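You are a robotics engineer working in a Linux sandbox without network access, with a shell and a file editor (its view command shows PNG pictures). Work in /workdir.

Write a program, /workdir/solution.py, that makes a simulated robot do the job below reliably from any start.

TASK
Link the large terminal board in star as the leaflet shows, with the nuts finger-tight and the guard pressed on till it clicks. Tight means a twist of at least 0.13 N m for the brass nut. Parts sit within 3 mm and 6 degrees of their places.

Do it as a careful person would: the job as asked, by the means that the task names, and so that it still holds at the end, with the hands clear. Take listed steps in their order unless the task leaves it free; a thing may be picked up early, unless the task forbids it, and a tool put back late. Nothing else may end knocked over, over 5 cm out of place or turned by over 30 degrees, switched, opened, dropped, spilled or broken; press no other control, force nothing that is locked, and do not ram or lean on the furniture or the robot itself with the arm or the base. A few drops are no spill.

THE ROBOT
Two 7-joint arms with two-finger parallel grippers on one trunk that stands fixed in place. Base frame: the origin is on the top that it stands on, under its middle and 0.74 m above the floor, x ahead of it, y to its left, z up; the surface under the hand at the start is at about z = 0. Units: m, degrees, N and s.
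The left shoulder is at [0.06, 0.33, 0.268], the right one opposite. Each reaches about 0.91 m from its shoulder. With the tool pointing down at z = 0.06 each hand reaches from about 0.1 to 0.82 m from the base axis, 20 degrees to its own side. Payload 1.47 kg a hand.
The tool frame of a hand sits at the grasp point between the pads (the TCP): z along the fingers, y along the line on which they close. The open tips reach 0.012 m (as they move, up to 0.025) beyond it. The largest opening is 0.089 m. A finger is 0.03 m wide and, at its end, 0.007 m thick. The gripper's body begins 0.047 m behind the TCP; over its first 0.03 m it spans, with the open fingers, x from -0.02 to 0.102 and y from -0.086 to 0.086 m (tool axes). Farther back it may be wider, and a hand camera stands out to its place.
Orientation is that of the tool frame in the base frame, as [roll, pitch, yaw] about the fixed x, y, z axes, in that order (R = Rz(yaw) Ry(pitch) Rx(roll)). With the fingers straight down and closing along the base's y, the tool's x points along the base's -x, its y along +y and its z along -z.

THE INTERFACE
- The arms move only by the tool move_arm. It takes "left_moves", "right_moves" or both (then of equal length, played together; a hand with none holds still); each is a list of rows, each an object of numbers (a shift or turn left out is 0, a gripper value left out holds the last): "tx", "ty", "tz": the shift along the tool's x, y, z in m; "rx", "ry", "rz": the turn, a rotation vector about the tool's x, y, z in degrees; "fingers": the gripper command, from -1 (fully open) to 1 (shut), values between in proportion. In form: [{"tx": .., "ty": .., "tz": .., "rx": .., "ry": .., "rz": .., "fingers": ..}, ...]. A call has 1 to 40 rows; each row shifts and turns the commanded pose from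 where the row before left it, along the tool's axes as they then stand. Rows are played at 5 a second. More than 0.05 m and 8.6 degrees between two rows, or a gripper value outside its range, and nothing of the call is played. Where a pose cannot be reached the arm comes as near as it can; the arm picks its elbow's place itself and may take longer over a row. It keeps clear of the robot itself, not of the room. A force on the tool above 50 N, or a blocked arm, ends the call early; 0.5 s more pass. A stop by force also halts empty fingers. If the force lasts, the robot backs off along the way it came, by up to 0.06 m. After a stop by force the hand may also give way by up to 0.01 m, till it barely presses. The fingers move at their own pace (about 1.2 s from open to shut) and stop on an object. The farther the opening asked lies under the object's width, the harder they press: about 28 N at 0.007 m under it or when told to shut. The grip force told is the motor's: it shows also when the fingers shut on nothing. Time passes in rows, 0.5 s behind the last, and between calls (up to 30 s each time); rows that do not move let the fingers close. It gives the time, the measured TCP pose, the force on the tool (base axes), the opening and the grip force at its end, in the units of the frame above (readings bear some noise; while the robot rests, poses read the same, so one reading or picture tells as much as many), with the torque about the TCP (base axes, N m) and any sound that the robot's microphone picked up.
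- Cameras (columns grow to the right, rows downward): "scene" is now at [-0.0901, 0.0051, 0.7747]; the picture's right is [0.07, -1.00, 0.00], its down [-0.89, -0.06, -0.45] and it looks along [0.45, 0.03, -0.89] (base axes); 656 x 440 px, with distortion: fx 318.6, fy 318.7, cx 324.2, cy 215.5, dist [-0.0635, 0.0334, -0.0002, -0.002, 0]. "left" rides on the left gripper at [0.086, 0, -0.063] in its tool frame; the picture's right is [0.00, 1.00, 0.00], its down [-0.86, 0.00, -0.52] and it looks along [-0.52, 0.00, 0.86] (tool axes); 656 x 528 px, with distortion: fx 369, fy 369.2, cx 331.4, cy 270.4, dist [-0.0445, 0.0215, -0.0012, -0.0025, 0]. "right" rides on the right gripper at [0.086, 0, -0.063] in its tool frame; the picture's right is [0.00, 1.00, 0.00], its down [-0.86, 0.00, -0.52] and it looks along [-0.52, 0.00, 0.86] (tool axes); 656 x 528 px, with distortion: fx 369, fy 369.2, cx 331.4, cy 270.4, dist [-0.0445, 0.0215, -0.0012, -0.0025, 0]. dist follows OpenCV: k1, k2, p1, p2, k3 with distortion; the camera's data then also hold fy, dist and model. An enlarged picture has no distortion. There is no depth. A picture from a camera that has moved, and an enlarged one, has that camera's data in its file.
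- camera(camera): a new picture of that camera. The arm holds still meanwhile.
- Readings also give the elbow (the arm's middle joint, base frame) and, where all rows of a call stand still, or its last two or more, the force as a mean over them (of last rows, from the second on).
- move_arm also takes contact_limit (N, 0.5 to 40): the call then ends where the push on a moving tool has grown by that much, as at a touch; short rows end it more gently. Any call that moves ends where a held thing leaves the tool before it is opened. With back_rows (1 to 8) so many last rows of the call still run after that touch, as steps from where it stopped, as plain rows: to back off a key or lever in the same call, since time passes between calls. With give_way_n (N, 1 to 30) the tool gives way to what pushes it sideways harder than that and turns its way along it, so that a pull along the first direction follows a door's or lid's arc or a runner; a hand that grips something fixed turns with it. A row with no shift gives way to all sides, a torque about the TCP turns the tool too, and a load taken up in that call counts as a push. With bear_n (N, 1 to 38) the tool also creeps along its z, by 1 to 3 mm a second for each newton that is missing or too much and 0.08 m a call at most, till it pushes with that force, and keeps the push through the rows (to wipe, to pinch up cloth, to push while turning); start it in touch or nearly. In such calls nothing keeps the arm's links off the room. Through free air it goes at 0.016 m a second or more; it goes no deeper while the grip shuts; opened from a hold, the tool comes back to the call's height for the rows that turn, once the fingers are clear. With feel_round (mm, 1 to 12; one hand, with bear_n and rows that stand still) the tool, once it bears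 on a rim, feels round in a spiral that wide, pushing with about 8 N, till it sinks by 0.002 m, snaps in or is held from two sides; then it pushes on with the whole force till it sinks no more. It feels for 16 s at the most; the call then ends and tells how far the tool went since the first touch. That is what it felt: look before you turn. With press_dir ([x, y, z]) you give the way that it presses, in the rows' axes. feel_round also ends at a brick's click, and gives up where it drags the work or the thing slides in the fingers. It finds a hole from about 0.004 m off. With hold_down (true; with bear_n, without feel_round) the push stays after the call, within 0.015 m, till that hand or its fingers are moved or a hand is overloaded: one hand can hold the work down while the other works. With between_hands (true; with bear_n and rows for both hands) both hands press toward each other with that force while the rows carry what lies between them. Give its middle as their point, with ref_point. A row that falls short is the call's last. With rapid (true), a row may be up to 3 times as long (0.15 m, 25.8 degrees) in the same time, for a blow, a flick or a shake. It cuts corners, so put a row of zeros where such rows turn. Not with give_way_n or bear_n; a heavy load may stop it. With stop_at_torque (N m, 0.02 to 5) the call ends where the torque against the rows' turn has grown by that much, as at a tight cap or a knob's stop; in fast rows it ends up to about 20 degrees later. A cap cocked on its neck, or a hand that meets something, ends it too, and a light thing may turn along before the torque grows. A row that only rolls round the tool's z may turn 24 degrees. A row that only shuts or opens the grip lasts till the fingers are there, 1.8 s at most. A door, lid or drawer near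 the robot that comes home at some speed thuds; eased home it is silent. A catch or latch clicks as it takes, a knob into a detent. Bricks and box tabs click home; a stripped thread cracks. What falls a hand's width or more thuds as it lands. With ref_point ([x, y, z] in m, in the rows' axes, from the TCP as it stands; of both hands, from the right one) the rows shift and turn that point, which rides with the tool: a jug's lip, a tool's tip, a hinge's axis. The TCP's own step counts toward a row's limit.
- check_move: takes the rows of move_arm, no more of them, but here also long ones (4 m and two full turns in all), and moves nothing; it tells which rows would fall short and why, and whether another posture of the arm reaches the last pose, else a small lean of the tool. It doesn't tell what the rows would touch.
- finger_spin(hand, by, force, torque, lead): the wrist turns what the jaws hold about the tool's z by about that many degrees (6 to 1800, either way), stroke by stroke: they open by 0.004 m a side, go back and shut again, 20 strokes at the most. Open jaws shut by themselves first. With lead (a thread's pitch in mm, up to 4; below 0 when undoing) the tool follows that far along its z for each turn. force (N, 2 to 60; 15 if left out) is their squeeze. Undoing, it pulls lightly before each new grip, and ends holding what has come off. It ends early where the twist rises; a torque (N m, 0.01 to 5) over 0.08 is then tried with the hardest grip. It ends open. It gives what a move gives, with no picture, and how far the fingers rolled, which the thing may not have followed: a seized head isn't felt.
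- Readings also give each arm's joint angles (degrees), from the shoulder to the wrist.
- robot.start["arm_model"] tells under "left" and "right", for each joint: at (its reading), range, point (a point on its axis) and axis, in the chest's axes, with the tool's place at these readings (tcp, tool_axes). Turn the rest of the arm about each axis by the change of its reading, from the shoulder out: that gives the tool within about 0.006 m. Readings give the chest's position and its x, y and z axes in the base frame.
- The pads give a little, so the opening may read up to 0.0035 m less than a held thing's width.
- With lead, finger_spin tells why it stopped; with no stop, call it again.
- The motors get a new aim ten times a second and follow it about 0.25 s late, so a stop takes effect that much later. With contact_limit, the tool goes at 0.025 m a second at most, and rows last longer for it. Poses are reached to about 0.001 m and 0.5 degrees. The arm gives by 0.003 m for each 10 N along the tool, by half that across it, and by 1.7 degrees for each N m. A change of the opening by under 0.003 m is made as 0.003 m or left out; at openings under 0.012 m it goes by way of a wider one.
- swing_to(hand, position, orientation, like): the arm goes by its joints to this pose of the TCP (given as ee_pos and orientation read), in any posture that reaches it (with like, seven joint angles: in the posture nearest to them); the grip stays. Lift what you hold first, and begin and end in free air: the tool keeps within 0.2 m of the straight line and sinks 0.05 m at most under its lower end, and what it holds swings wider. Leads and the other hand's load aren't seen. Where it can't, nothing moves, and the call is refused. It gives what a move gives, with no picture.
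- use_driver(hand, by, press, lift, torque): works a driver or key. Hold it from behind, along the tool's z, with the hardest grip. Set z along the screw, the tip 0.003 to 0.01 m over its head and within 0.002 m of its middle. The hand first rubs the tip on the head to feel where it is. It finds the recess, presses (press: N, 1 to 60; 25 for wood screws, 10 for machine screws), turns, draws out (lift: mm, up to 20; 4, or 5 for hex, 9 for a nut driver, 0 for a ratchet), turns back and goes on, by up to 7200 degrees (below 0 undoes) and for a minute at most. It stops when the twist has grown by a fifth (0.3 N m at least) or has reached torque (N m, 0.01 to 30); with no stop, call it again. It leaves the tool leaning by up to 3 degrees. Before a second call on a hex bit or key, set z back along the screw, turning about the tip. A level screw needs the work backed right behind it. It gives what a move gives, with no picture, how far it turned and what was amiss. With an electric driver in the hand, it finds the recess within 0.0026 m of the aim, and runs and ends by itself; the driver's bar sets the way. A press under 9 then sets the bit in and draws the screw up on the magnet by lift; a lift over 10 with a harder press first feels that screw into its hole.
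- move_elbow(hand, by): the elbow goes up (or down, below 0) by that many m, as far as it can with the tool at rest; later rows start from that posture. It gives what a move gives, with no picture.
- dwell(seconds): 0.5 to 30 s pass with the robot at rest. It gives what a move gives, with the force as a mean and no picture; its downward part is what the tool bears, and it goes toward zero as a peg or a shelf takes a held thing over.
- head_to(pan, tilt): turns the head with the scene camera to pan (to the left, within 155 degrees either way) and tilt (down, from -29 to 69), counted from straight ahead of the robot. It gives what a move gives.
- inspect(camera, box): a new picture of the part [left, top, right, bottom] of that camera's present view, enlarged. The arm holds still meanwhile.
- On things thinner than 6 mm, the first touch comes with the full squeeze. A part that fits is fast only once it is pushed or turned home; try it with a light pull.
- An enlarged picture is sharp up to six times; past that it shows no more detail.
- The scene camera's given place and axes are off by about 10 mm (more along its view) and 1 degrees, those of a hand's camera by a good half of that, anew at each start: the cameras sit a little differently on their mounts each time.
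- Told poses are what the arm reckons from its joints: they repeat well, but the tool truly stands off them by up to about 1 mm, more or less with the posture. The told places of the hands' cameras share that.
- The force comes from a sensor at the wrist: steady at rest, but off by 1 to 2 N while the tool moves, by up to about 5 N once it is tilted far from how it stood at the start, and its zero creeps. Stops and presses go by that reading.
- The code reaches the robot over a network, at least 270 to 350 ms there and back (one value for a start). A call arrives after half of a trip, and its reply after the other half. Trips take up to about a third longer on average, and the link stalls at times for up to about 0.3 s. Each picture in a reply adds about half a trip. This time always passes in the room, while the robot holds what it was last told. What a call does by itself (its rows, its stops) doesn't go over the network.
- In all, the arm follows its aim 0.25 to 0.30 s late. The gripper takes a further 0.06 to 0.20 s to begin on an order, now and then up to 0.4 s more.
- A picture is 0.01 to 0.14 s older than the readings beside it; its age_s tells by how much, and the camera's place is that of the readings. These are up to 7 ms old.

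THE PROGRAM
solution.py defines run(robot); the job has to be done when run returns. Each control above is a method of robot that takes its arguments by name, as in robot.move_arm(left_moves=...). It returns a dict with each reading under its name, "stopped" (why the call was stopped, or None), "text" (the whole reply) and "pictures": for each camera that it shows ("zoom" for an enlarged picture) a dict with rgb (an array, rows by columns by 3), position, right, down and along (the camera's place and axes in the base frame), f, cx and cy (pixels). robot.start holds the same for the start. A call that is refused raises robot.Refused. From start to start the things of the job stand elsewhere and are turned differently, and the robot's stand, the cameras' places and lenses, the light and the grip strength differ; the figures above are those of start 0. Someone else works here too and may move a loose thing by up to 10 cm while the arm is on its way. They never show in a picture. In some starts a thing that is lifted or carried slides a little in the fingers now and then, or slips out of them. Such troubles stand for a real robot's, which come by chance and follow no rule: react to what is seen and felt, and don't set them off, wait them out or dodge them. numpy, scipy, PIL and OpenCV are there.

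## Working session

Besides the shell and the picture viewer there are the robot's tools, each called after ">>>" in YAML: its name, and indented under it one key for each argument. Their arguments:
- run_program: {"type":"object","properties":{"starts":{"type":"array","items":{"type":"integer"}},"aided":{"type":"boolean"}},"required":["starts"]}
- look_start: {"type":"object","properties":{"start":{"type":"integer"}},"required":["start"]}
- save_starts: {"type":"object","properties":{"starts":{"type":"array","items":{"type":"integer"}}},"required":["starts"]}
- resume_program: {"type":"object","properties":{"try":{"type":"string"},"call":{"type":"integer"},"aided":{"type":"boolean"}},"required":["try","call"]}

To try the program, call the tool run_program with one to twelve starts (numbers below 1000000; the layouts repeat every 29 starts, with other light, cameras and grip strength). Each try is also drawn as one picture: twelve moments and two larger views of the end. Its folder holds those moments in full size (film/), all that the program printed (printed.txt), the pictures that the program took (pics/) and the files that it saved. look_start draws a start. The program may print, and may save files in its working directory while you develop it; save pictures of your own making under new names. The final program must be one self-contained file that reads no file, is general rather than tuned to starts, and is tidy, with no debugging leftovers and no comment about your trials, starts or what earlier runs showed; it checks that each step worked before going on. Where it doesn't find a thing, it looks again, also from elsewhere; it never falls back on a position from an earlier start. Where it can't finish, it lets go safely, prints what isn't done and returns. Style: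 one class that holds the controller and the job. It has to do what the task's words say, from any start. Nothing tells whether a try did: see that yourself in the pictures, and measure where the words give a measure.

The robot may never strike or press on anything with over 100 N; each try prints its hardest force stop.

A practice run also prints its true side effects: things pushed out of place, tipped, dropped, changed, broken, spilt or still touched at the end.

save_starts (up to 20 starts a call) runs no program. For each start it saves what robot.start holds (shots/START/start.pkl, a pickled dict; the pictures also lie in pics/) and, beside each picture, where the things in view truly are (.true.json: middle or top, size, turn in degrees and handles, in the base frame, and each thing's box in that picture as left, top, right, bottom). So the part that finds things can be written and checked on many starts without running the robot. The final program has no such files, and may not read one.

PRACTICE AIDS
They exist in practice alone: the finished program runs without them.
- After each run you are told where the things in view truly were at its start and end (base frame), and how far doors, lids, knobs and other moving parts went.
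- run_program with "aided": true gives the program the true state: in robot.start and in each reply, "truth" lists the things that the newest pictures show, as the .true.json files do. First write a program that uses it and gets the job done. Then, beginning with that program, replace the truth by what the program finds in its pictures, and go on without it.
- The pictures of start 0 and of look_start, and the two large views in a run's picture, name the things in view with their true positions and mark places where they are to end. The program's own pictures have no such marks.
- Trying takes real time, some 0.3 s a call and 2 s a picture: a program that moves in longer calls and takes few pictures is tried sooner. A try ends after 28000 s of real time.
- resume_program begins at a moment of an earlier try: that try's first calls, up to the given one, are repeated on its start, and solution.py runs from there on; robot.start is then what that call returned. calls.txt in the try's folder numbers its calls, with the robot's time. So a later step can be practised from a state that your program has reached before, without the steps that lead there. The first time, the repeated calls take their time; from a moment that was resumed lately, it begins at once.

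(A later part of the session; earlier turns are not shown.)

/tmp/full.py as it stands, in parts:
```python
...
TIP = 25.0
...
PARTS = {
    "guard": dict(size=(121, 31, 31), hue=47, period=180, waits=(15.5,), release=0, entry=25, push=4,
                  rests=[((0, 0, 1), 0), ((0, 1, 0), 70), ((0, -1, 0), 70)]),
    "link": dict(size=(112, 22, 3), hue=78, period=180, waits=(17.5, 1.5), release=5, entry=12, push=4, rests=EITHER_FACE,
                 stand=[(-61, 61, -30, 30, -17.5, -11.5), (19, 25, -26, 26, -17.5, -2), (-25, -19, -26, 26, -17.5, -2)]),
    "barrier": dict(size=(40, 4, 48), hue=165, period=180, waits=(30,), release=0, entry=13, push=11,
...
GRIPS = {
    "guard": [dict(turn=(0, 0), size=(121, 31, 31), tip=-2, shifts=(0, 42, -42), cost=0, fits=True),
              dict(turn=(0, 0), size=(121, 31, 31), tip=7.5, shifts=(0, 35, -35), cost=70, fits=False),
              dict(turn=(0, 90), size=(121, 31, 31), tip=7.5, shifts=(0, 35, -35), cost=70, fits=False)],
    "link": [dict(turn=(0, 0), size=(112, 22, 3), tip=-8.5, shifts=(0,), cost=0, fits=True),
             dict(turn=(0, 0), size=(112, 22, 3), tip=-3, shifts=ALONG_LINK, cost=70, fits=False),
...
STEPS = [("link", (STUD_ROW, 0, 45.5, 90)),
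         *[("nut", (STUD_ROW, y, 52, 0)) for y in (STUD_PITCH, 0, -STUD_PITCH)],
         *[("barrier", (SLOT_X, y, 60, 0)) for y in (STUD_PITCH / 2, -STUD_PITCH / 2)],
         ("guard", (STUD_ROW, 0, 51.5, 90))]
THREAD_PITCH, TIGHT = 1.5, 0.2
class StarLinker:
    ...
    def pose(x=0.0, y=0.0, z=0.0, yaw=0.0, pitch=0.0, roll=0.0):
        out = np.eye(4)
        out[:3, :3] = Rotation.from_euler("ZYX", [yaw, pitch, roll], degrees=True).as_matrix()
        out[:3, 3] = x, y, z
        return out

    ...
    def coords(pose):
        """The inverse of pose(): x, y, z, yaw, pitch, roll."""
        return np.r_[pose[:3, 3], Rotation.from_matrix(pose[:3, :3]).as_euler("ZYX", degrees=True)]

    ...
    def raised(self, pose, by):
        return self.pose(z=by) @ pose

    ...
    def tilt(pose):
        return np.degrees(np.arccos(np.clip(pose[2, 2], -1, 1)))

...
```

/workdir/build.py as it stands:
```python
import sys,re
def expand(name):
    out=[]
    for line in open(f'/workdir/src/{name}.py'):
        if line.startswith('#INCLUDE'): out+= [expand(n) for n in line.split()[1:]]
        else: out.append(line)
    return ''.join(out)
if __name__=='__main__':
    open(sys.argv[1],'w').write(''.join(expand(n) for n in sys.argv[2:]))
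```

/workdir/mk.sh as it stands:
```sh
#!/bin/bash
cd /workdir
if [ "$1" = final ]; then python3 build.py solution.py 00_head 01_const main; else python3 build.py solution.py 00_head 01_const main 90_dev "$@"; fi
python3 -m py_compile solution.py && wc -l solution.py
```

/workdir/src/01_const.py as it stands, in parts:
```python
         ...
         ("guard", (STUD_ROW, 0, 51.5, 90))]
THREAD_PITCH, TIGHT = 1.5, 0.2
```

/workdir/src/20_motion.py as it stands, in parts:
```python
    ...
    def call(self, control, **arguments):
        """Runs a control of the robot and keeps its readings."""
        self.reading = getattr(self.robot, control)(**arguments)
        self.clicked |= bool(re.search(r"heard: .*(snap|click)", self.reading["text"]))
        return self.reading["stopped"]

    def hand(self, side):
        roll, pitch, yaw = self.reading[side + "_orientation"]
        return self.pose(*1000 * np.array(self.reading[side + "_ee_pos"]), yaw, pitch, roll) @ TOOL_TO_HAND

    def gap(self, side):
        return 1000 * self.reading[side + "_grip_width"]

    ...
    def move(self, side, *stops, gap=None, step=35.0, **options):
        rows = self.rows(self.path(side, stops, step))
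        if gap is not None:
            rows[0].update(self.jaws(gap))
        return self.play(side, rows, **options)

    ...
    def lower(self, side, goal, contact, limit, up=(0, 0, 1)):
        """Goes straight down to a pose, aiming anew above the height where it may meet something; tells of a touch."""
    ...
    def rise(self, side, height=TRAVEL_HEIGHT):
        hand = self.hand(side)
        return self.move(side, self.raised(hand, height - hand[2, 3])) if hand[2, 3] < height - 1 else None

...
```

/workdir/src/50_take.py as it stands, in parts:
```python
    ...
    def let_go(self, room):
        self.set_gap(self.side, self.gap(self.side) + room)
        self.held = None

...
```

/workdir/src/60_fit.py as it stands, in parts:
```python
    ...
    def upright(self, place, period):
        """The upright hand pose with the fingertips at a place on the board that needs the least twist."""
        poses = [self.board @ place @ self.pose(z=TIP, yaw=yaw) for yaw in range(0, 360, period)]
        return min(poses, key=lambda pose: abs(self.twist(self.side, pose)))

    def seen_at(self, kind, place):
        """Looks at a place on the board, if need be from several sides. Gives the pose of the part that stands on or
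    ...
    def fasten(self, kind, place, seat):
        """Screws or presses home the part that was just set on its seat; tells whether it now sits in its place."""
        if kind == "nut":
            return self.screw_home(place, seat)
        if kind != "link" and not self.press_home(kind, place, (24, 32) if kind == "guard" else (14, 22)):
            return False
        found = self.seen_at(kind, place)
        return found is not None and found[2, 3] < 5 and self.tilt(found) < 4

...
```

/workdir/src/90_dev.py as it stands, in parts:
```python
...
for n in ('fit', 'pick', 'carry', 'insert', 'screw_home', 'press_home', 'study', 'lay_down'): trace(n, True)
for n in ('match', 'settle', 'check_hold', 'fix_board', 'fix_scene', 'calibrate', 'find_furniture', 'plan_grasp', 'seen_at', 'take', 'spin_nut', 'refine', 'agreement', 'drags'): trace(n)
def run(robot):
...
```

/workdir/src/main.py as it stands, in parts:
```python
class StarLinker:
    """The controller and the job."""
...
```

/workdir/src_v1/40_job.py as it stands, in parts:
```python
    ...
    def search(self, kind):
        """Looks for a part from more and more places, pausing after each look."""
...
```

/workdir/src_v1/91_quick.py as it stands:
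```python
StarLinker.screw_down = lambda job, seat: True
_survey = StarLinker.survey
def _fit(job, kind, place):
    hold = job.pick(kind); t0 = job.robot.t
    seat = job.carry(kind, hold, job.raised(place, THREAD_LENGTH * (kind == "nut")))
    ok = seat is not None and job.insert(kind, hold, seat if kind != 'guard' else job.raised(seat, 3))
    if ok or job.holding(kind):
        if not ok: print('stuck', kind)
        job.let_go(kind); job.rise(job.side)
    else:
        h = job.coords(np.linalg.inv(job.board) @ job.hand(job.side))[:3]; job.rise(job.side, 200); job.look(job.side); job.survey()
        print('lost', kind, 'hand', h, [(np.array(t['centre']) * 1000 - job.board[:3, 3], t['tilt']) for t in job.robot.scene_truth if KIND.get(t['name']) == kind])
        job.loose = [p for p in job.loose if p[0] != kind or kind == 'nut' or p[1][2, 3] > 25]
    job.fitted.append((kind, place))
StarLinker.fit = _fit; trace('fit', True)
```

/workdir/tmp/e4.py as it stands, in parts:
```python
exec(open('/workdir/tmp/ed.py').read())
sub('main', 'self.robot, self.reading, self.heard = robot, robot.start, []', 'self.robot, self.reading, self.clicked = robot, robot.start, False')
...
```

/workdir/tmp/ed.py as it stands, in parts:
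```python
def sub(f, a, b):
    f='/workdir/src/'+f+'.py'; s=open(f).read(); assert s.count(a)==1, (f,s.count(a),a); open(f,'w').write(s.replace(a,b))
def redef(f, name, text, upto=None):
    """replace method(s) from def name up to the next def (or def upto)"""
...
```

```bash
cd /workdir; for d in runs/026_* runs/027_*; do echo $d; grep -h -E "finger_spin|seen_at nut" $d/log.txt | sed -E "s/.*finger_spin (.) \[([-0-9.]+)\] \{[^}]*\} \[ *([-0-9.]+) +([-0-9.]+) +([-0-9.]+) .*F (\[[^]]*\]) g([0-9.]+) \['fingers rolled: ([-0-9.]+)', 'strokes: ([0-9]+)'(.*)/\1 z\5 r\8 s\9 g\7/; s/< seen_at nut = \[ *[-0-9.]+ +[-0-9.]+ +([-0-9.]+) .*/=> \1 |/" | tr '\n' ' '; echo; done
```

```text
runs/026_start206
l z79. r1080.0 s7 g26.2 l z75.3 r910.0 s6 g26.2 l z74.9 r133.0 s3 g26.2 => -0.4 | l z80.7 r1040.0 s7 g26.2 l z76.6 r900.0 s6 g26.2 l z75.7 r206.0 s4 g26.2 => -0.6 | l z79. r1050.0 s7 g26.2 l z75.8 r900.0 s6 g26.2 l z74.5 r242.0 s4 g26.2 => -0.6 | 
runs/026_start213
l z78.5 r1040.0 s7 g26.4 l z74.4 r900.0 s6 g26.4 l z73.2 r231.0 s4 g26.4 => -0.5 | l z78.6 r1050.0 s7 g26.4 l z75.5 r900.0 s6 g26.4 l z75.5 r169.0 s3 g26.4 => -0.8 | l z80.8 r1080.0 s7 g26.4 l z76.7 r910.0 s6 g26.4 l z75.8 r183.0 s4 g26.4 => -0.8 | 
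runs/026_start214
l z79.7 r1040.0 s7 g26.4 l z76.4 r900.0 s6 g26.4 l z75.1 r248.0 s4 g26.4 => -0.5 | l z79.7 r1080.0 s7 g26.4 l z77.7 r910.0 s6 g26.4 l z76.9 r133.0 s3 g26.4 => -0.7 | l z80.8 r1040.0 s7 g26.4 l z77.7 r900.0 s6 g26.4 l z76.6 r231.0 s4 g26.4 => -0.9 | 
runs/026_start215
l z80.8 r1080.0 s7 g26.4 l z78.1 r910.0 s6 g26.4 l z77. r132.0 s3 g26.4 => -0.6 | r z78.3 r1070.0 s7 g26.4 r z73.2 r1070.0 s7 g26.4 r z72.7 r21.0 s2 g26.4 => -0.4 | l z80. r1040.0 s7 g26.4 l z75.9 r900.0 s6 g26.4 l z75. r258.0 s4 g26.4 => -0.7 | 
runs/026_start217
l z79.2 r1080.0 s7 g26.5 l z76.4 r1080.0 s7 g26.5 l z76.3 r1.0 s2 g26.5 => -0.4 | l z80.6 r1030.0 s7 g26.5 l z75.6 r900.0 s6 g26.5 l z75.3 r223.0 s4 g26.5 => -0.7 | l z80.3 r1030.0 s7 g26.5 l z75.3 r900.0 s6 g26.5 l z74.3 r233.0 s4 g26.5 => -0.8 | 
runs/026_start218
l z79.8 r1040.0 s7 g26.3 l z75.2 r890.0 s6 g26.3 l z74.1 r230.0 s4 g26.3 => -0.6 | l z79.5 r1040.0 s7 g26.3 l z76.5 r900.0 s6 g26.3 l z75.3 r230.0 s4 g26.3 => -0.6 | l z80. r1050.0 s7 g26.3 l z75.1 r890.0 s6 g26.3 l z74.3 r230.0 s4 g26.3 => -0.8 | 
runs/026_start219
l z79.9 r1040.0 s7 g26.4 l z75.6 r900.0 s6 g26.4 l z74.8 r232.0 s4 g26.4 => -1.1 | l z80.3 r1050.0 s7 g26.4 l z76.2 r900.0 s6 g26.4 l z75.4 r197.0 s4 g26.4 => -1. | l z79.2 r1050.0 s7 g26.4 l z74.8 r900.0 s6 g26.4 l z74.2 r206.0 s4 g26.4 => -0.6 | 
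runs/026_start220
l z79.9 r1030.0 s7 g26.3 l z75.4 r890.0 s6 g26.3 l z73.4 r232.0 s4 g26.3 => -1.2 | l z79.1 r1040.0 s7 g26.3 l z75.1 r900.0 s6 g26.3 l z74.5 r223.0 s4 g26.3 => -0.8 | l z80.4 r1080.0 s7 g26.3 l z76.7 r900.0 s6 g26.3 l z75.2 r183.0 s4 g26.3 => -1. | 
runs/026_start221
l z80. r1040.0 s7 g26.4 l z74.9 r1070.0 s7 g26.4 l z74.9 r42.0 s2 g26.4 => -1.3 | l z80.1 r1040.0 s7 g26.4 l z77.3 r900.0 s6 g26.4 l z76.2 r209.0 s4 g26.4 => -0.6 | l z79.5 r1050.0 s7 g26.4 l z75.4 r900.0 s6 g26.4 l z74.5 r199.0 s4 g26.4 => -1.3 | 
runs/026_start222
l z80.7 r1030.0 s7 g26.4 l z78.1 r900.0 s6 g26.4 l z77.2 r230.0 s4 g26.4 => -0.6 | l z81.3 r1030.0 s7 g26.4 l z77.8 r900.0 s6 g26.4 l z76.7 r256.0 s4 g26.4 => -0.6 | l z81.3 r1040.0 s7 g26.4 l z78. r890.0 s6 g26.4 l z76.4 r231.0 s4 g26.4 => -0.6 | 
runs/026_start223
l z79.3 r1050.0 s7 g26.4 l z74.5 r1080.0 s7 g26.4 l z74. r41.0 s2 g26.4 => -0.6 | l z79.4 r1080.0 s7 g26.4 l z75. r910.0 s6 g26.4 l z74. r134.0 s3 g26.4 => -0.8 | l z79.6 r1050.0 s7 g26.4 l z74.3 r1070.0 s7 g26.4 l z73.9 r41.0 s2 g26.4 => -1. | 
runs/026_start224
l z79.8 r1080.0 s7 g26.5 l z77.2 r920.0 s6 g26.5 l z76.3 r134.0 s3 g26.5 => -0.6 | l z81.5 r1050.0 s7 g26.5 l z77.8 r1070.0 s7 g26.5 l z77.6 r40.0 s2 g26.5 => -0.9 | l z80.5 r1050.0 s7 g26.5 l z77. r910.0 s6 g26.5 l z75.5 r196.0 s4 g26.7 => -0.8 | 
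runs/027_start214
l z78.6 r1080.0 s7 g26.4 l z75.8 r910.0 s6 g26.4 l z75.1 r132.0 s3 g26.4 => -0.9 | l z79.8 r1080.0 s7 g26.4 l z77.2 r910.0 s6 g26.4 l z75.7 r183.0 s4 g26.4 => -0.7 | l z78.3 r1080.0 s7 g26.4 l z76. r910.0 s6 g26.4 l z75.1 r132.0 s3 g26.4 => -0.6 | 
runs/027_start220
l z79.3 r1030.0 s7 g26.3 l z76.9 r900.0 s6 g26.3 l z75.6 r232.0 s4 g26.3 => -1.2 | l z79.1 r1040.0 s7 g26.3 l z74.4 r900.0 s6 g26.3 l z72.6 r232.0 s4 g26.3 => -0.6 | l z80.3 r1030.0 s7 g26.3 l z76.4 r900.0 s6 g26.3 l z75. r258.0 s4 g26.3 => -0.6 | 
runs/027_start225
l z81.8 r1040.0 s7 g26.4 l z78.4 r900.0 s6 g26.4 l z77.1 r232.0 s4 g26.4 => -0.6 | l z80.5 r1050.0 s7 g26.4 l z76.3 r900.0 s6 g26.4 l z76. r206.0 s4 g26.4 => -0.5 | l z80.8 r1050.0 s7 g26.4 l z76.8 r900.0 s6 g26.4 l z74.9 r206.0 s4 g26.4 => -0.6 | 
runs/027_start226
l z76.3 r1080.0 s7 g26.4 l z72.4 r579.0 s6 g26.4 => 1.4 | l z72.7 r433.0 s5 g26.4 => -0.4 | l z76.5 r1080.0 s7 g26.4 l z72. r699.0 s8 g26.4 l z72.6 r257.0 s7 g29.0 => -0.7 | l z76.4 r1080.0 s7 g26.4 l z72. r579.0 s6 g26.4 => 1.1 | 
runs/027_start227
l z79.2 r1050.0 s7 g26.4 l z75.9 r900.0 s6 g26.4 l z74.5 r206.0 s4 g26.4 => -0.7 | l z79.3 r1080.0 s7 g26.4 l z75.2 r910.0 s6 g26.4 l z74.3 r206.0 s4 g26.4 => -0.5 | l z78.8 r1080.0 s7 g26.4 l z74.7 r920.0 s6 g26.4 l z73.9 r133.0 s3 g26.4 => -0.6 | 
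runs/027_start228
l z77.7 r1080.0 s7 g26.5 l z72.1 r900.0 s6 g26.5 l z72. r119.0 s5 g26.5 => -0.8 | l z76.7 r1080.0 s7 g26.5 l z72.5 r900.0 s6 g26.5 l z72.3 r120.0 s5 g26.5 => -0.7 | l z77.2 r1080.0 s7 g26.5 l z72.4 r900.0 s6 g26.5 l z72.3 r126.0 s3 g26.5 => -0.5 | 
runs/027_start229
l z80.7 r1030.0 s7 g26.4 l z76.9 r900.0 s6 g26.4 l z75.2 r231.0 s4 g26.4 => -0.6 | l z81.1 r1030.0 s7 g26.4 l z77.6 r900.0 s6 g26.4 l z76.7 r231.0 s4 g26.4 => -0.6 | l z80.2 r1080.0 s7 g26.4 l z78.4 r900.0 s6 g26.4 l z78.2 r182.0 s4 g26.4 => -0.6 | 
runs/027_start230
l z80.2 r1080.0 s7 g26.4 l z76.4 r910.0 s6 g26.4 l z75.3 r207.0 s4 g26.4 => -0.5 | l z80.7 r1080.0 s7 g26.4 l z77.3 r910.0 s6 g26.4 l z76.9 r183.0 s4 g26.4 => -0.7 | l z78.8 r1080.0 s7 g26.4 l z75. r910.0 s6 g26.4 l z74. r183.0 s4 g26.4 => -0.9 | 
```

```bash
cd /workdir; for k in link barrier guard; do echo $k; grep -h "seen_at $k" runs/02[0-7]_*/log.txt runs/019*/log.txt | sed -E 's/< seen_at [a-z]+ = //; s/\([0-9.]+s\)//' | awk '{print $NF, $0}' | sort -n | head -14 | cut -d' ' -f2-; grep -h "seen_at $k" runs/02[0-7]_*/log.txt runs/019*/log.txt | wc -l; done; echo; for d in runs/027_*; do echo $d; grep -E "heard|fix_scene|press_home" $d/log.txt | sed -E 's/\[[^]]*\] F/F/' | cut -c1-230; done
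```

```text
link
[-0.3 -0.6  2.2 -0.1  1.8  0.7] q 0.39 
[ 0.2 -0.6  2.1 -0.   1.6  1.3] q 0.45 
[-0.3 -0.6  2.6 -0.   1.5  0.3] q 0.45 
[ 0.4 -0.3  0.7 -0.4  0.5  0.5] q 0.49 
[ 0.6  0.6  2.6 -0.2 -1.7 -0.3] q 0.49 
[ 0.7  0.6  2.5  0.  -1.4 -0.4] q 0.49 
[0.2 0.1 0.5 0.1 0.3 0.3] q 0.51 
[-0.1 -0.6  2.3  0.1  1.5  0. ] q 0.53 
[-0.6  0.5  2.4 -0.1  1.5  1.1] q 0.53 
[ 0.   0.   2.3 -0.7 -1.4  0.2] q 0.54 
[ 0.  -0.3  2.1  0.1  1.1  0.4] q 0.56 
[ 0.1  0.1  1.9 -0.   1.1  0.7] q 0.56 
[-0.5 -0.4  3.6 -0.1  2.1 -0.8] q 0.56 
[0.3 0.3 1.  0.2 0.8 0.6] q 0.56 
46
barrier
None q 0.17 
None q 0.26 
[ 0.7 -0.2  1.2  0.3 -0.8 -0.3] q 0.56 
[ 0.8 -0.3  1.   0.6 -0.5  0. ] q 0.57 
[ 0.3  0.1  0.1 -0.2 -0.   0.7] q 0.58 
[ 0.5 -0.2  0.8  0.3 -0.3 -0.1] q 0.61 
[ 1.1 -0.2  1.2 -0.1 -0.5  0.1] q 0.61 
[ 0.8  0.1  1.2 -0.2 -0.5  0.3] q 0.62 
[ 1.2 -0.3  0.8  0.3 -1.9  0.1] q 0.64 
[ 0.7 -0.2  1.  -0.1 -0.4  0. ] q 0.65 
[ 0.8 -0.   1.4 -0.1 -0.5  0.6] q 0.65 
[ 1.  -0.2  1.   0.4 -0.5 -0.2] q 0.65 
[ 1.1 -0.1  1.1 -0.1 -0.6  0.4] q 0.65 
[ 0.6 -0.   1.3  0.  -0.6  0.2] q 0.67 
100
guard
[ 0.3  0.2  2.1  0.1 -0.8  0.3] q 0.67 
[ 0.4  0.3  2.3 -0.1 -0.4  1. ] q 0.68 
[ 0.9  0.4  2.8 -0.3 -0.2  1.4] q 0.68 
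[-0.1  0.   1.4 -0.3 -0.4  0.4] q 0.69 
[ 0.4  0.2  1.6  0.4 -0.5  1. ] q 0.70 
[ 0.6  0.2  1.8  0.3 -0.5  0.1] q 0.70 
[ 0.2  0.3  1.3 -0.7 -0.7  1.2] q 0.71 
[ 0.4  0.1  1.8  0.5 -0.8  0.8] q 0.72 
[-0.1 -0.   3.3 -0.1  1.4  1.3] q 0.72 
[-0.2  0.   2.3 -0.4  0.6 -0.3] q 0.72 
[ 0.4 -0.2  1.7  0.9 -0.5 -0.6] q 0.73 
[ 0.5  0.2  2.3  1.1 -0.6  0.9] q 0.73 
[ 0.7  0.3  2.2 -0.8 -0.2  1.4] q 0.73 
[-0.1  0.1  0.7 -0.3 -0.5  0.4] q 0.73 
32

runs/027_start214
< fix_scene = None mount [ 9.4 -5.9 -0.4  0.  -0.  -0.3] leaflet [646.5 -56.8 132.1  -9.   29.    0. ] (1.9s)
> press_home barrier [-25.   22.5  60.    0.    0.    0. ] [14, 22]
< press_home = True  (0.0s)
> press_home barrier [-25.  -22.5  60.    0.    0.    0. ] [14, 22]
< press_home = True  (0.0s)
  #232 t912 move_arm r [10] {'bear_n': 14, 'feel_round': 3} F [0.7 0.4 0.8] g30.4 ['the right tool went since the first touch: [-0.0013, -0.0008, -0.0046]', 'heard: snap', 'stopped in row 10 (right hand): it sank and bears again, 
> press_home guard [22.5  0.  51.5 90.   0.   0. ] [24, 32]
< press_home = True  (0.0s)
runs/027_start220
< fix_scene = None mount [ -4.1 -16.3   6.3   1.4   0.5   1. ] leaflet [576.7 -55.9 132.1  -3.   29.    0. ] (2.1s)
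< fix_scene = None mount [ -3.  -17.1   5.6   1.    0.5   1. ] leaflet [576.1 -56.8 132.1  -3.   29.    0. ] (1.8s)
> press_home barrier [-25.   22.5  60.    0.    0.    0. ] [14, 22]
< press_home = True  (0.0s)
> press_home barrier [-25.  -22.5  60.    0.    0.    0. ] [14, 22]
< press_home = True  (0.0s)
> press_home guard [22.5  0.  51.5 90.   0.   0. ] [24, 32]
  #249 t926 move_arm r [9] {'contact_limit': 24} F [-0.7 -0.1  2.4] g0.0 ['heard: snap', "stopped in row 7 (right hand): the force on the tool changed by as much as was asked; the commanded pose now lies on the row's line, as far 
< press_home = True  (0.0s)
runs/027_start225
< fix_scene = None mount [  3.3 -13.  -12.5  -0.7  -0.7   0.5] leaflet [621.9 -84.9 132.1  15.   29.    0. ] (2.1s)
< fix_scene = None mount [  5.2 -13.7 -14.1  -0.8  -0.8   0.4] leaflet [621.2 -85.3 132.1  15.   29.    0. ] (2.0s)
> press_home barrier [-25.   22.5  60.    0.    0.    0. ] [14, 22]
< press_home = True  (0.0s)
> press_home barrier [-25.  -22.5  60.    0.    0.    0. ] [14, 22]
< press_home = True  (0.0s)
  #246 t939 move_arm r [10] {'bear_n': 14, 'feel_round': 3} F [-0.3  0.   0.5] g30.4 ['the right tool went since the first touch: [-0.0007, 0.0007, -0.0012]', 'heard: snap', 'stopped in row 10 (right hand): it sank and bears again
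> press_home guard [22.5  0.  51.5 90.   0.   0. ] [24, 32]
< press_home = True  (0.0s)
runs/027_start226
< fix_scene = None mount [ 1.9 -1.5  7.7 -0.8 -0.1 -0.1] leaflet [644.4 -53.3 132.1  -3.   29.    0. ] (2.2s)
> press_home barrier [-25.   22.5  60.    0.    0.    0. ] [14, 22]
< press_home = True  (0.0s)
> press_home barrier [-25.  -22.5  60.    0.    0.    0. ] [14, 22]
< press_home = True  (0.0s)
> press_home guard [22.5  0.  51.5 90.   0.   0. ] [24, 32]
  #237 t902 move_arm r [9] {'contact_limit': 24} F [-0.8 -0.1  1.1] g0.0 ['heard: snap', "stopped in row 8 (right hand): the force on the tool changed by as much as was asked; the commanded pose now lies on the row's line, as far 
< press_home = True  (0.0s)
runs/027_start227
< fix_scene = None mount [0.2 0.  9.1 1.8 0.6 0. ] leaflet [560.4  30.7 132.1 -18.   29.    0. ] (2.0s)
> press_home barrier [-25.   22.5  60.    0.    0.    0. ] [14, 22]
< press_home = True  (0.0s)
> press_home barrier [-25.  -22.5  60.    0.    0.    0. ] [14, 22]
< press_home = True  (0.0s)
> press_home guard [22.5  0.  51.5 90.   0.   0. ] [24, 32]
  #233 t947 move_arm r [9] {'contact_limit': 24} F [-0.4 -0.6  1.8] g0.0 ['heard: snap', "stopped in row 7 (right hand): the force on the tool changed by as much as was asked; the commanded pose now lies on the row's line, as far 
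< press_home = True  (0.0s)
runs/027_start228
< fix_scene = None mount [-4.2 -0.3  2.   0.6 -0.7 -1.1] leaflet [686.1  48.3 132.1 -12.   29.    0. ] (2.2s)
> press_home barrier [-25.   22.5  60.    0.    0.    0. ] [14, 22]
< press_home = True  (0.0s)
> press_home barrier [-25.  -22.5  60.    0.    0.    0. ] [14, 22]
< press_home = True  (0.0s)
> press_home guard [22.5  0.  51.5 90.   0.   0. ] [24, 32]
  #241 t933 move_arm r [8] {'contact_limit': 24} F [-0.9 -0.6  1.7] g0.0 ['heard: snap', "stopped in row 8 (right hand): the force on the tool changed by as much as was asked; the commanded pose now lies on the row's line, as far 
< press_home = True  (0.0s)
runs/027_start229
< fix_scene = None mount [-8.2 -5.9  7.1  0.3  0.8 -0. ] leaflet [685.2  86.  132.1   0.   29.    0. ] (1.9s)
> press_home barrier [-25.   22.5  60.    0.    0.    0. ] [14, 22]
< press_home = True  (0.0s)
> press_home barrier [-25.  -22.5  60.    0.    0.    0. ] [14, 22]
< press_home = True  (0.0s)
> press_home guard [22.5  0.  51.5 90.   0.   0. ] [24, 32]
  #232 t917 move_arm r [8] {'contact_limit': 24} F [ 0.4 -0.2  1.3] g0.0 ['heard: snap', "stopped in row 7 (right hand): the force on the tool changed by as much as was asked; the commanded pose now lies on the row's line, as far 
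< press_home = True  (0.0s)
runs/027_start230
< fix_scene = None mount [ -0.9 -12.4  -8.6   0.7   0.5   0.5] leaflet [615.6  46.  132.1 -18.   29.    0. ] (1.9s)
< fix_scene = None mount [ -2.  -15.   -9.5   0.9   0.6   0.3] leaflet [615.3  45.6 132.1 -18.   29.    0. ] (2.1s)
> press_home barrier [-25.   22.5  60.    0.    0.    0. ] [14, 22]
< press_home = True  (0.0s)
> press_home barrier [-25.  -22.5  60.    0.    0.    0. ] [14, 22]
< press_home = True  (0.0s)
> press_home guard [22.5  0.  51.5 90.   0.   0. ] [24, 32]
  #291 t1008 move_arm r [9] {'contact_limit': 24} F [ 0.2 -0.1  1.3] g0.0 ['heard: snap', "stopped in row 7 (right hand): the force on the tool changed by as much as was asked; the commanded pose now lies on the row's line, as far
< press_home = True  (0.0s)
```

```bash
cd /workdir; cat tmp/ed.py; cat src/91_quick.py src/92_drop.py; grep -rh "finger_spin" runs/*/log.txt | grep -oE "stopped: .*" | sed -E 's/[0-9]\.[0-9]+/X/' | sort | uniq -c; grep -rh "finger_spin" runs/*/log.txt | grep -oE "at about [0-9.]+" | sort | uniq -c
```

```text
def sub(f, a, b):
    f='/workdir/src/'+f+'.py'; s=open(f).read(); assert s.count(a)==1, (f,s.count(a),a); open(f,'w').write(s.replace(a,b))
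def redef(f, name, text, upto=None):
    """replace method(s) from def name up to the next def (or def upto)"""
    import re
    f='/workdir/src/'+f+'.py'; s=open(f).read(); i=s.index(f'    def {name}(')
    if upto: j=s.index(f'    def {upto}(')
    else:
        m=re.search(r'\n\n    (def |@|# --)',s[i:]); j=i+m.start()+2 if m else len(s)
    open(f,'w').write(s[:i]+text.strip('\n')+'\n'+('\n' if j<len(s) else '')+s[j:])
def _fasten(job, kind, place, seat, old=StarLinker.fasten):
    if kind in ('nut', 'guard'): job.rise(job.side); return True
    return old(job, kind, place, seat)
StarLinker.fasten = _fasten
STEPS[-1] = ('guard', (STUD_ROW, 0, 54.5, 90))
import random
DROPS = {'link': 2, 'barrier': 2, 'guard': 1}
def _carry(job, seat, old=StarLinker.carry):
    kind = job.held['kind']; done = job.__dict__.setdefault('_dropped', [])
    if done.count((kind, len(job.fitted))) >= DROPS.get(kind, 0) / (2 if kind == 'barrier' else 1): return old(job, seat)
    done.append((kind, len(job.fitted))); rnd = random.Random(int(job.board[0, 3] * 1000) + len(done)); play = job.play
    def dropping(side, rows, **o):
        job.play = play
        i = int(len(rows) * rnd.uniform(0.1, 0.98)); rows = rows[:i + 2]; rows[i].update(job.jaws(job.held['grip']['size'][1] + 14))
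        play(side, rows); job.set_gap(side, 0); log('DROPPED', kind, i)
        return 'dropped'
    job.play = dropping
    r = old(job, seat); job.play = play
    return r
StarLinker.carry = _carry
def _fit2(job, kind, place, old=StarLinker.fit):
    if kind not in DROPS: job.fitted.append((kind, place)); return
    job._studies = 0
    try: old(job, kind, place)
    except RuntimeError as e:
        print('FAILED', kind, e); log('< FAILED', kind, e); job.astray.pop(kind, None); job.held = None; job.fitted.append((kind, place))
StarLinker.fit = _fit2
def _study(job, kind, point, old=StarLinker.study):
    job._studies += 1
    if job._studies > 8: raise RuntimeError('dev: search cut short')
    return old(job, kind, point)
StarLinker.study = _study
      1 stopped: it turns too hard, or the strokes slip, at about X N m']
    124 stopped: the twist at the wrist rose to the torque asked for']
      1 at about 0.17
```

```bash
cd /workdir; cat > tmp/e30.py <<'EOF'
exec(open('/workdir/tmp/ed.py').read())
redef('60_fit','spin_nut','''
    def embrace(self, nut):
        """Sets the open jaws round a nut on its stud."""
        side = self.side
        grip = self.upright(self.pose(*nut[:3, 3] + (0, 0, NUT_TIP), yaw=self.coords(nut)[3]), 60)
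        off = self.coords(np.linalg.inv(self.hand(side)) @ grip)
        if np.linalg.norm(off[3:]) > 5 or np.linalg.norm(off[:3]) > 15:
            self.rise(side, grip[2, 3] + 16)
            self.move(side, self.raised(grip, max(16, self.hand(side)[2, 3] - grip[2, 3])), gap=PARTS["nut"]["size"][1] + 9)
        self.lower(side, grip, 10, 5)

    def run_down(self, place, height):
        """Turns a nut down from a height over its place until it has stopped twice. Between the stages the fingertips
        are set level with it, as their rubbing on the link would feel like tightness. Gives the height that is left
        by the count of turns, and whether the nut ended tight."""
        side, stops = self.side, 0
        for _ in range(12):
            stopped = self.call("finger_spin", hand=side, by=float(np.clip(180 * height / THREAD_PITCH, 360, 1080)),
                                lead=THREAD_PITCH, torque=TIGHT)
            text = self.reading["text"]
            height -= THREAD_PITCH * abs(float(re.search(r"fingers rolled: (-?[\\d.]+)", text).group(1))) / 360
            stops = stops + 1 if stopped else 0
            if stops == 2 or height < -3.5:
                break
            level = (self.board @ place)[2, 3] + max(height, 0) + NUT_TIP + TIP
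            self.move(side, self.raised(self.hand(side), level - self.hand(side)[2, 3]))
        slipped = re.search(r"slip, at about ([\\d.]+)", text)
        twist = TIGHT if "torque asked" in text else float(slipped.group(1)) if slipped else 0
        return height, stops == 2 and twist > 0.75 * TIGHT

    def unscrew(self, nut):
        """Takes a nut off its stud again."""
        side, grip = self.side, GRIPS["nut"][0]
        self.embrace(nut)
        for _ in range(3):
            self.call("finger_spin", hand=side, by=-1080, lead=-THREAD_PITCH, torque=3 * TIGHT)
            if self.gap(side) < grip["size"][1] + 4:
                self.held = dict(kind="nut", pose=self.pose(z=-TIP - NUT_TIP), grip=grip)
                if self.move(side, self.raised(self.hand(side), 20), contact_limit=10):
                    self.let_go(9)
                return

    def screw_home(self, place, nut):
        """Runs the nut down until it is tight on the link; one that jams or does not bite is taken off again.
        Tells whether it is home."""
        for _ in range(3):
            self.embrace(nut)
            left, tight = self.run_down(place, (nut - place)[2, 3])
            found = self.seen_at("nut", place)
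            if tight and (abs(left) < 0.5 or found is not None and found[2, 3] < 0.4):
                return True
            if found is None:
                return False
            nut = place @ found
            if tight:
                break
        self.unscrew(nut)
        return False
''', upto='press_home')
sub('01_const','THREAD_PITCH, TIGHT = 1.5, 0.2','THREAD_PITCH, TIGHT = 1.5, 0.2  # mm a turn, N m\nNUT_TIP = -1.5  # height of the fingertips over the middle of a nut that they turn')
sub('60_fit','found[2, 3] < 5 and self.tilt(found) < 4','found[2, 3] < 7 and self.tilt(found) < 6')
sub('90_dev',"'spin_nut'","'run_down', 'unscrew'")
EOF
python3 tmp/e30.py
cat > src/95_undo.py <<'EOF'
def _rd(job, place, height, old=StarLinker.run_down):
    if not job.__dict__.get('_faked'):
        job._faked = True
        job.call("finger_spin", hand=job.side, by=400.0, lead=THREAD_PITCH, torque=TIGHT)
        return height - 1.7, True
    return old(job, place, height)
StarLinker.run_down = _rd
del STEPS[3:]
EOF
./mk.sh 95_undo
```

```text
1520 solution.py
```

>>> run_program:
  starts: [226,228]
  aided: true

```text
start 226: the program ran to its end; ended at 769 s after 198 calls; force stops 0; side effects: none; picture: runs/028_start226/film.png
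truly, at the start (base frame, m): star link middle [0.29, 0.16, 0.018], turned 0.0 degrees; phase barrier middle [0.245, -0.252, 0.03], turned -90.0 degrees; phase barrier middle [0.245, -0.308, 0.03], turned -90.0 degrees; brass nut middle [0.533, 0.055, 0.005], turned -170.0 degrees; brass nut middle [0.488, 0.064, 0.005], turned -73.0 degrees; brass nut middle [0.297, 0.291, 0.005], turned 101.0 degrees; finger guard middle [0.145, -0.175, 0.016], turned -60.0 degrees; leaflet middle [0.665, -0.054, 0.133], turned -91.0 degrees
truly, at the end (base frame, m): star link middle [0.333, -0.05, 0.046], turned -90.0 degrees; phase barrier middle [0.245, -0.252, 0.03], turned -90.0 degrees; phase barrier middle [0.245, -0.308, 0.03], turned -90.0 degrees; brass nut middle [0.333, -0.005, 0.052], turned -19.0 degrees; brass nut middle [0.488, 0.064, 0.005], turned -73.0 degrees; brass nut middle [0.333, -0.05, 0.052], turned 45.0 degrees; finger guard middle [0.145, -0.175, 0.016], turned -60.0 degrees
The board is linked in star.
t 768.3 calls 198 astray []

start 228: the program ran to its end; ended at 802 s after 201 calls; force stops 0; side effects: none; picture: runs/028_start228/film.png
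truly, at the start (base frame, m): star link middle [0.34, 0.21, 0.018], turned 0.0 degrees; phase barrier middle [0.295, -0.202, 0.03], turned -90.0 degrees; phase barrier middle [0.295, -0.258, 0.03], turned -90.0 degrees; brass nut middle [0.208, 0.212, 0.005], turned 115.0 degrees; brass nut middle [0.145, 0.263, 0.005], turned -146.0 degrees; brass nut middle [0.485, 0.283, 0.005], turned -96.0 degrees; finger guard middle [0.144, -0.09, 0.016], turned -17.0 degrees; leaflet middle [0.703, 0.04, 0.133], turned -99.0 degrees
truly, at the end (base frame, m): star link middle [0.383, 0.0, 0.046], turned -90.0 degrees; phase barrier middle [0.295, -0.202, 0.03], turned -90.0 degrees; phase barrier middle [0.295, -0.258, 0.03], turned -90.0 degrees; brass nut middle [0.383, 0.045, 0.052], turned 28.0 degrees; brass nut middle [0.383, 0.0, 0.052], turned 163.0 degrees; brass nut middle [0.485, 0.283, 0.005], turned -96.0 degrees; finger guard middle [0.144, -0.09, 0.016], turned -17.0 degrees
The board is linked in star.
t 801.4 calls 201 astray []
```

```bash
cd /workdir; for s in 226 228; do echo == $s; awk '/> screw_home/{p=1} p' runs/028_start$s/log.txt | grep -E "finger_spin|^[<>] (screw|run_down|unscrew|seen_at|lay_down|study|take)" | sed -E "s/\{'lead[^}]*\}//" | cut -c1-260; done; grep -A8 "< unscrew" runs/028_start226/log.txt | cut -c1-200;  grep -B4 "< unscrew" runs/028_start226/log.txt | cut -c1-300
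```

```text
== 226
> screw_home [22.5 45.  52.   0.   0.   0. ] [ 22.5  45.   61.  120.    0.    0. ]
  #89 t225 finger_spin l [400.0]  [332.4  -4.1  81.1  79.4   0.1  -0.2] F [ 0.3 -0.3  0.1] g26.4 ['fingers rolled: 400.0', 'strokes: 4']
< seen_at nut = [-0.   0.4  6.8 19.5  0.1 -0.2] q 0.95 (0.1s)
  #97 t272 finger_spin l [-1080]  [332.4  -4.4  89.2 -81.   -0.1   0.3] F [ 0.1 -0.2  0. ] g16.8 ['fingers rolled: -500.0', 'strokes: 4', 'stopped: it has come off its thread and is still held']
< unscrew = None  (0.1s)
< screw_home = False  (0.2s)
> lay_down
< lay_down = None [] (0.1s)
> study nut [445.9 189.5   4.6]
< study = [445.4 189.1   5.8  39.8   0.4  -0.1] err [-0.6  0.1  0.8] yaw 0.8 tilt 0 q [0.61, 0.91] (10.0s)
< take nut = True  (0.0s)
> screw_home [22.5 45.  52.   0.   0.   0. ] [ 22.5  45.   61.  120.    0.    0. ]
  #150 t426 finger_spin l [1080.0]  [332.8  -4.9  79.8 -30.2   0.3   0.7] F [-0.3 -0.2  0.2] g26.4 ['fingers rolled: 1050.0', 'strokes: 7']
  #152 t466 finger_spin l [555.0]  [332.7  -5.   76.8 -45.4   0.7   0.9] F [-0.2 -0.2  0. ] g26.4 ['fingers rolled: 555.0', 'strokes: 4']
  #154 t496 finger_spin l [360.0]  [332.7  -4.9  75.5 -45.6   0.6   1. ] F [0.  0.  0.1] g26.4 ['fingers rolled: 360.0', 'strokes: 3']
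  #156 t529 finger_spin l [360.0]  [332.7  -4.9  75.  103.8  -1.1  -0.3] F [ 0.3 -0.1  0. ] g26.4 ['fingers rolled: 203.0', 'strokes: 4', 'stopped: the twist at the wrist rose to the torque asked for']
  #158 t543 finger_spin l [360.0]  [332.8  -5.2  75.7 100.4  -1.1  -0.2] F [0.2 0.1 0. ] g26.4 ['fingers rolled: 1.0', 'strokes: 2', 'stopped: the twist at the wrist rose to the torque asked for']
< run_down = [-0.04, True]  (0.2s)
< seen_at nut = [-0.2  0.4 -0.5 40.6  0.1 -0.3] q 0.74 (0.2s)
< screw_home = True  (0.4s)
< take nut = True  (0.0s)
> screw_home [22.5  0.  52.   0.   0.   0. ] [ 22.5   0.   61.  120.    0.    0. ]
  #183 t642 finger_spin l [1080.0]  [332.7 -49.4  77.8 -60.6   0.   -0.3] F [-0.1 -0.1 -0.1] g26.4 ['fingers rolled: 1080.0', 'strokes: 7']
  #185 t681 finger_spin l [540.0]  [332.7 -49.4  77.  -60.6   0.6  -0.2] F [ 0.1 -0.1 -0.2] g26.4 ['fingers rolled: 540.0', 'strokes: 4']
  #187 t710 finger_spin l [360.0]  [332.9 -49.6  76.6 -61.    0.6  -0. ] F [ 0.2  0.  -0.2] g26.4 ['fingers rolled: 360.0', 'strokes: 3']
  #189 t735 finger_spin l [360.0]  [333.7 -49.8  75.6 -11.    0.6   0.4] F [ 0.   0.  -0.3] g26.4 ['fingers rolled: 139.0', 'strokes: 3', 'stopped: the twist at the wrist rose to the torque asked for']
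  #191 t748 finger_spin l [360.0]  [334.1 -49.9  75.5 -14.6   0.5   0.4] F [ 0.   0.  -0.2] g26.4 ['fingers rolled: 1.0', 'strokes: 2', 'stopped: the twist at the wrist rose to the torque asked for']
< run_down = [0.17, True]  (0.2s)
< seen_at nut = [ 0.5 -0.1 -0.7 44.5  0.1  0. ] q 0.90 (0.2s)
< screw_home = True  (0.4s)
== 228
> screw_home [22.5 45.  52.   0.   0.   0. ] [ 22.5  45.   61.  120.    0.    0. ]
  #90 t223 finger_spin l [400.0]  [383.2  45.5  81.4  80.   -0.2   0.1] F [ 0.1 -0.3  0. ] g26.5 ['fingers rolled: 400.0', 'strokes: 4']
< seen_at nut = [-0.2  0.4  7.1 19.7 -0.  -0.2] q 0.96 (0.2s)
  #98 t270 finger_spin l [-1080]  [382.8  45.4  89.  -70.7  -0.1   0.2] F [-0.1 -0.2 -0.3] g16.8 ['fingers rolled: -510.0', 'strokes: 4', 'stopped: it has come off its thread and is still held']
< unscrew = None  (0.1s)
< screw_home = False  (0.3s)
> lay_down
< lay_down = None [] (0.1s)
> study nut [179.7   1.2   4.3]
< study = [179.6   0.5   5.8 170.   -0.1  -0.1] err [ 0.6 -1.5  0.8] yaw -0.0 tilt 0 q [0.73, 0.91] (9.9s)
< take nut = True  (0.0s)
> screw_home [22.5 45.  52.   0.   0.   0. ] [ 22.5  45.   61.  120.    0.    0. ]
  #152 t448 finger_spin l [1080.0]  [383.5  44.8  77.9 -20.8   0.    0.6] F [ 0.2 -0.5 -0.2] g26.5 ['fingers rolled: 1040.0', 'strokes: 7']
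  #154 t496 finger_spin l [560.0]  [383.3  44.8  78.1 138.7  -0.7  -0.5] F [-0.2 -0.7  0.2] g26.5 ['fingers rolled: 560.0', 'strokes: 5']
  #156 t525 finger_spin l [360.0]  [383.5  44.6  76.3 138.6  -1.   -0.6] F [-0.2 -0.2  0.2] g26.5 ['fingers rolled: 360.0', 'strokes: 4']
  #158 t552 finger_spin l [360.0]  [383.5  44.9  74.9  90.6  -1.2   0.4] F [ 0.1 -0.5  0.3] g26.5 ['fingers rolled: 224.0', 'strokes: 4', 'stopped: the twist at the wrist rose to the torque asked for']
  #160 t565 finger_spin l [360.0]  [383.4  44.7  75.9  88.7  -1.2   0.3] F [ 0.2 -0.4  0.2] g26.5 ['fingers rolled: 1.0', 'strokes: 2', 'stopped: the twist at the wrist rose to the torque asked for']
< run_down = [-0.10, True]  (0.2s)
< seen_at nut = [-0.2  0.4 -0.4 28.1  0.  -0.3] q 0.93 (0.2s)
< screw_home = True  (0.4s)
< take nut = True  (0.0s)
> screw_home [22.5  0.  52.   0.   0.   0. ] [ 22.5   0.   61.  120.    0.    0. ]
  #187 t669 finger_spin l [1080.0]  [383.4  -0.5  77.6 -60.5  -0.2   0.3] F [ 0.  -0.3  0. ] g26.5 ['fingers rolled: 1080.0', 'strokes: 7']
  #189 t709 finger_spin l [540.0]  [383.    0.2  77.4 -60.8  -0.7   0.2] F [ 0.  -0.4 -0.1] g26.5 ['fingers rolled: 540.0', 'strokes: 4']
  #191 t738 finger_spin l [360.0]  [383.3   0.1  76.  -61.1  -0.6   0.1] F [-0.2 -0.4  0.1] g26.5 ['fingers rolled: 360.0', 'strokes: 3']
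  #193 t772 finger_spin l [360.0]  [383.2   0.4  74.1 103.    0.7  -0.4] F [ 0.1 -0.5  0. ] g26.5 ['fingers rolled: 183.0', 'strokes: 4', 'stopped: the twist at the wrist rose to the torque asked for']
  #195 t785 finger_spin l [360.0]  [383.4   0.2  75.  101.4   0.8  -0.3] F [-0.2 -0.4  0.4] g26.5 ['fingers rolled: 1.0', 'strokes: 2', 'stopped: the twist at the wrist rose to the torque asked for']
< run_down = [-0.02, True]  (0.2s)
< seen_at nut = [-0.3  0.3 -0.5 42.5 -0.  -0.3] q 0.69 (0.1s)
< screw_home = True  (0.4s)
< unscrew = None  (0.1s)
< screw_home = False  (0.2s)
> lay_down
  #100 t279 move_arm l [18]  [445.5 189.8  72.9 160.1  -0.1  -0. ] F [ 0.2 -0.2  0.3] g16.8 
  #101 t281 move_arm l [2] {'contact_limit': 8} [445.  189.7  45.  160.1  -0.1  -0. ] F [ 0.3 -0.2  0.4] g16.8 
  #102 t283 move_arm l [4] {'contact_limit': 3} [445.7 189.5  28.1 159.7   0.4  -0.2] F [ 0.1 -0.2  1. ] g16.8 ["stopped in row 4 (left hand): the force on the tool changed by as much as was asked; th
  #103 t285 move_arm l [1]  [445.7 189.5  28.1 159.7   0.4  -0.2] F [ 0.  -0.2  0.5] g20.5 
  #104 t287 move_arm l [7]  [445.1 189.   72.8 159.6   0.5  -0.2] F [ 0.3 -0.3  0.3] g20.5 
< lay_down = None [] (0.1s)
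  #95 t235 move_arm l [3] {'contact_limit': 8} [331.8  -3.3  97.7 139.7  -0.3   0.2] F [0.1 0.  0.4] g26.4 
  #96 t237 move_arm l [3] {'contact_limit': 5} [331.7  -2.9  81.5 139.1   0.4   0.2] F [ 0.1 -0.2  0.5] g26.4 
  #97 t272 finger_spin l [-1080] {'lead': -1.5, 'torque': 0.6000000000000001} [332.4  -4.4  89.2 -81.   -0.1   0.3] F [ 0.1 -0.2  0. ] g16.8 ['fingers rolled: -500.0', 'strokes: 4', 'stopped: it has come off its thread and is still held']
  #98 t274 move_arm l [1] {'contact_limit': 10} [331.9  -4.2 109.2 -80.9  -0.1   0.3] F [ 0.1 -0.1  0.2] g16.8 
< unscrew = None  (0.1s)
```

```bash
cd /workdir; ./mk.sh
```

```text
1512 solution.py
```

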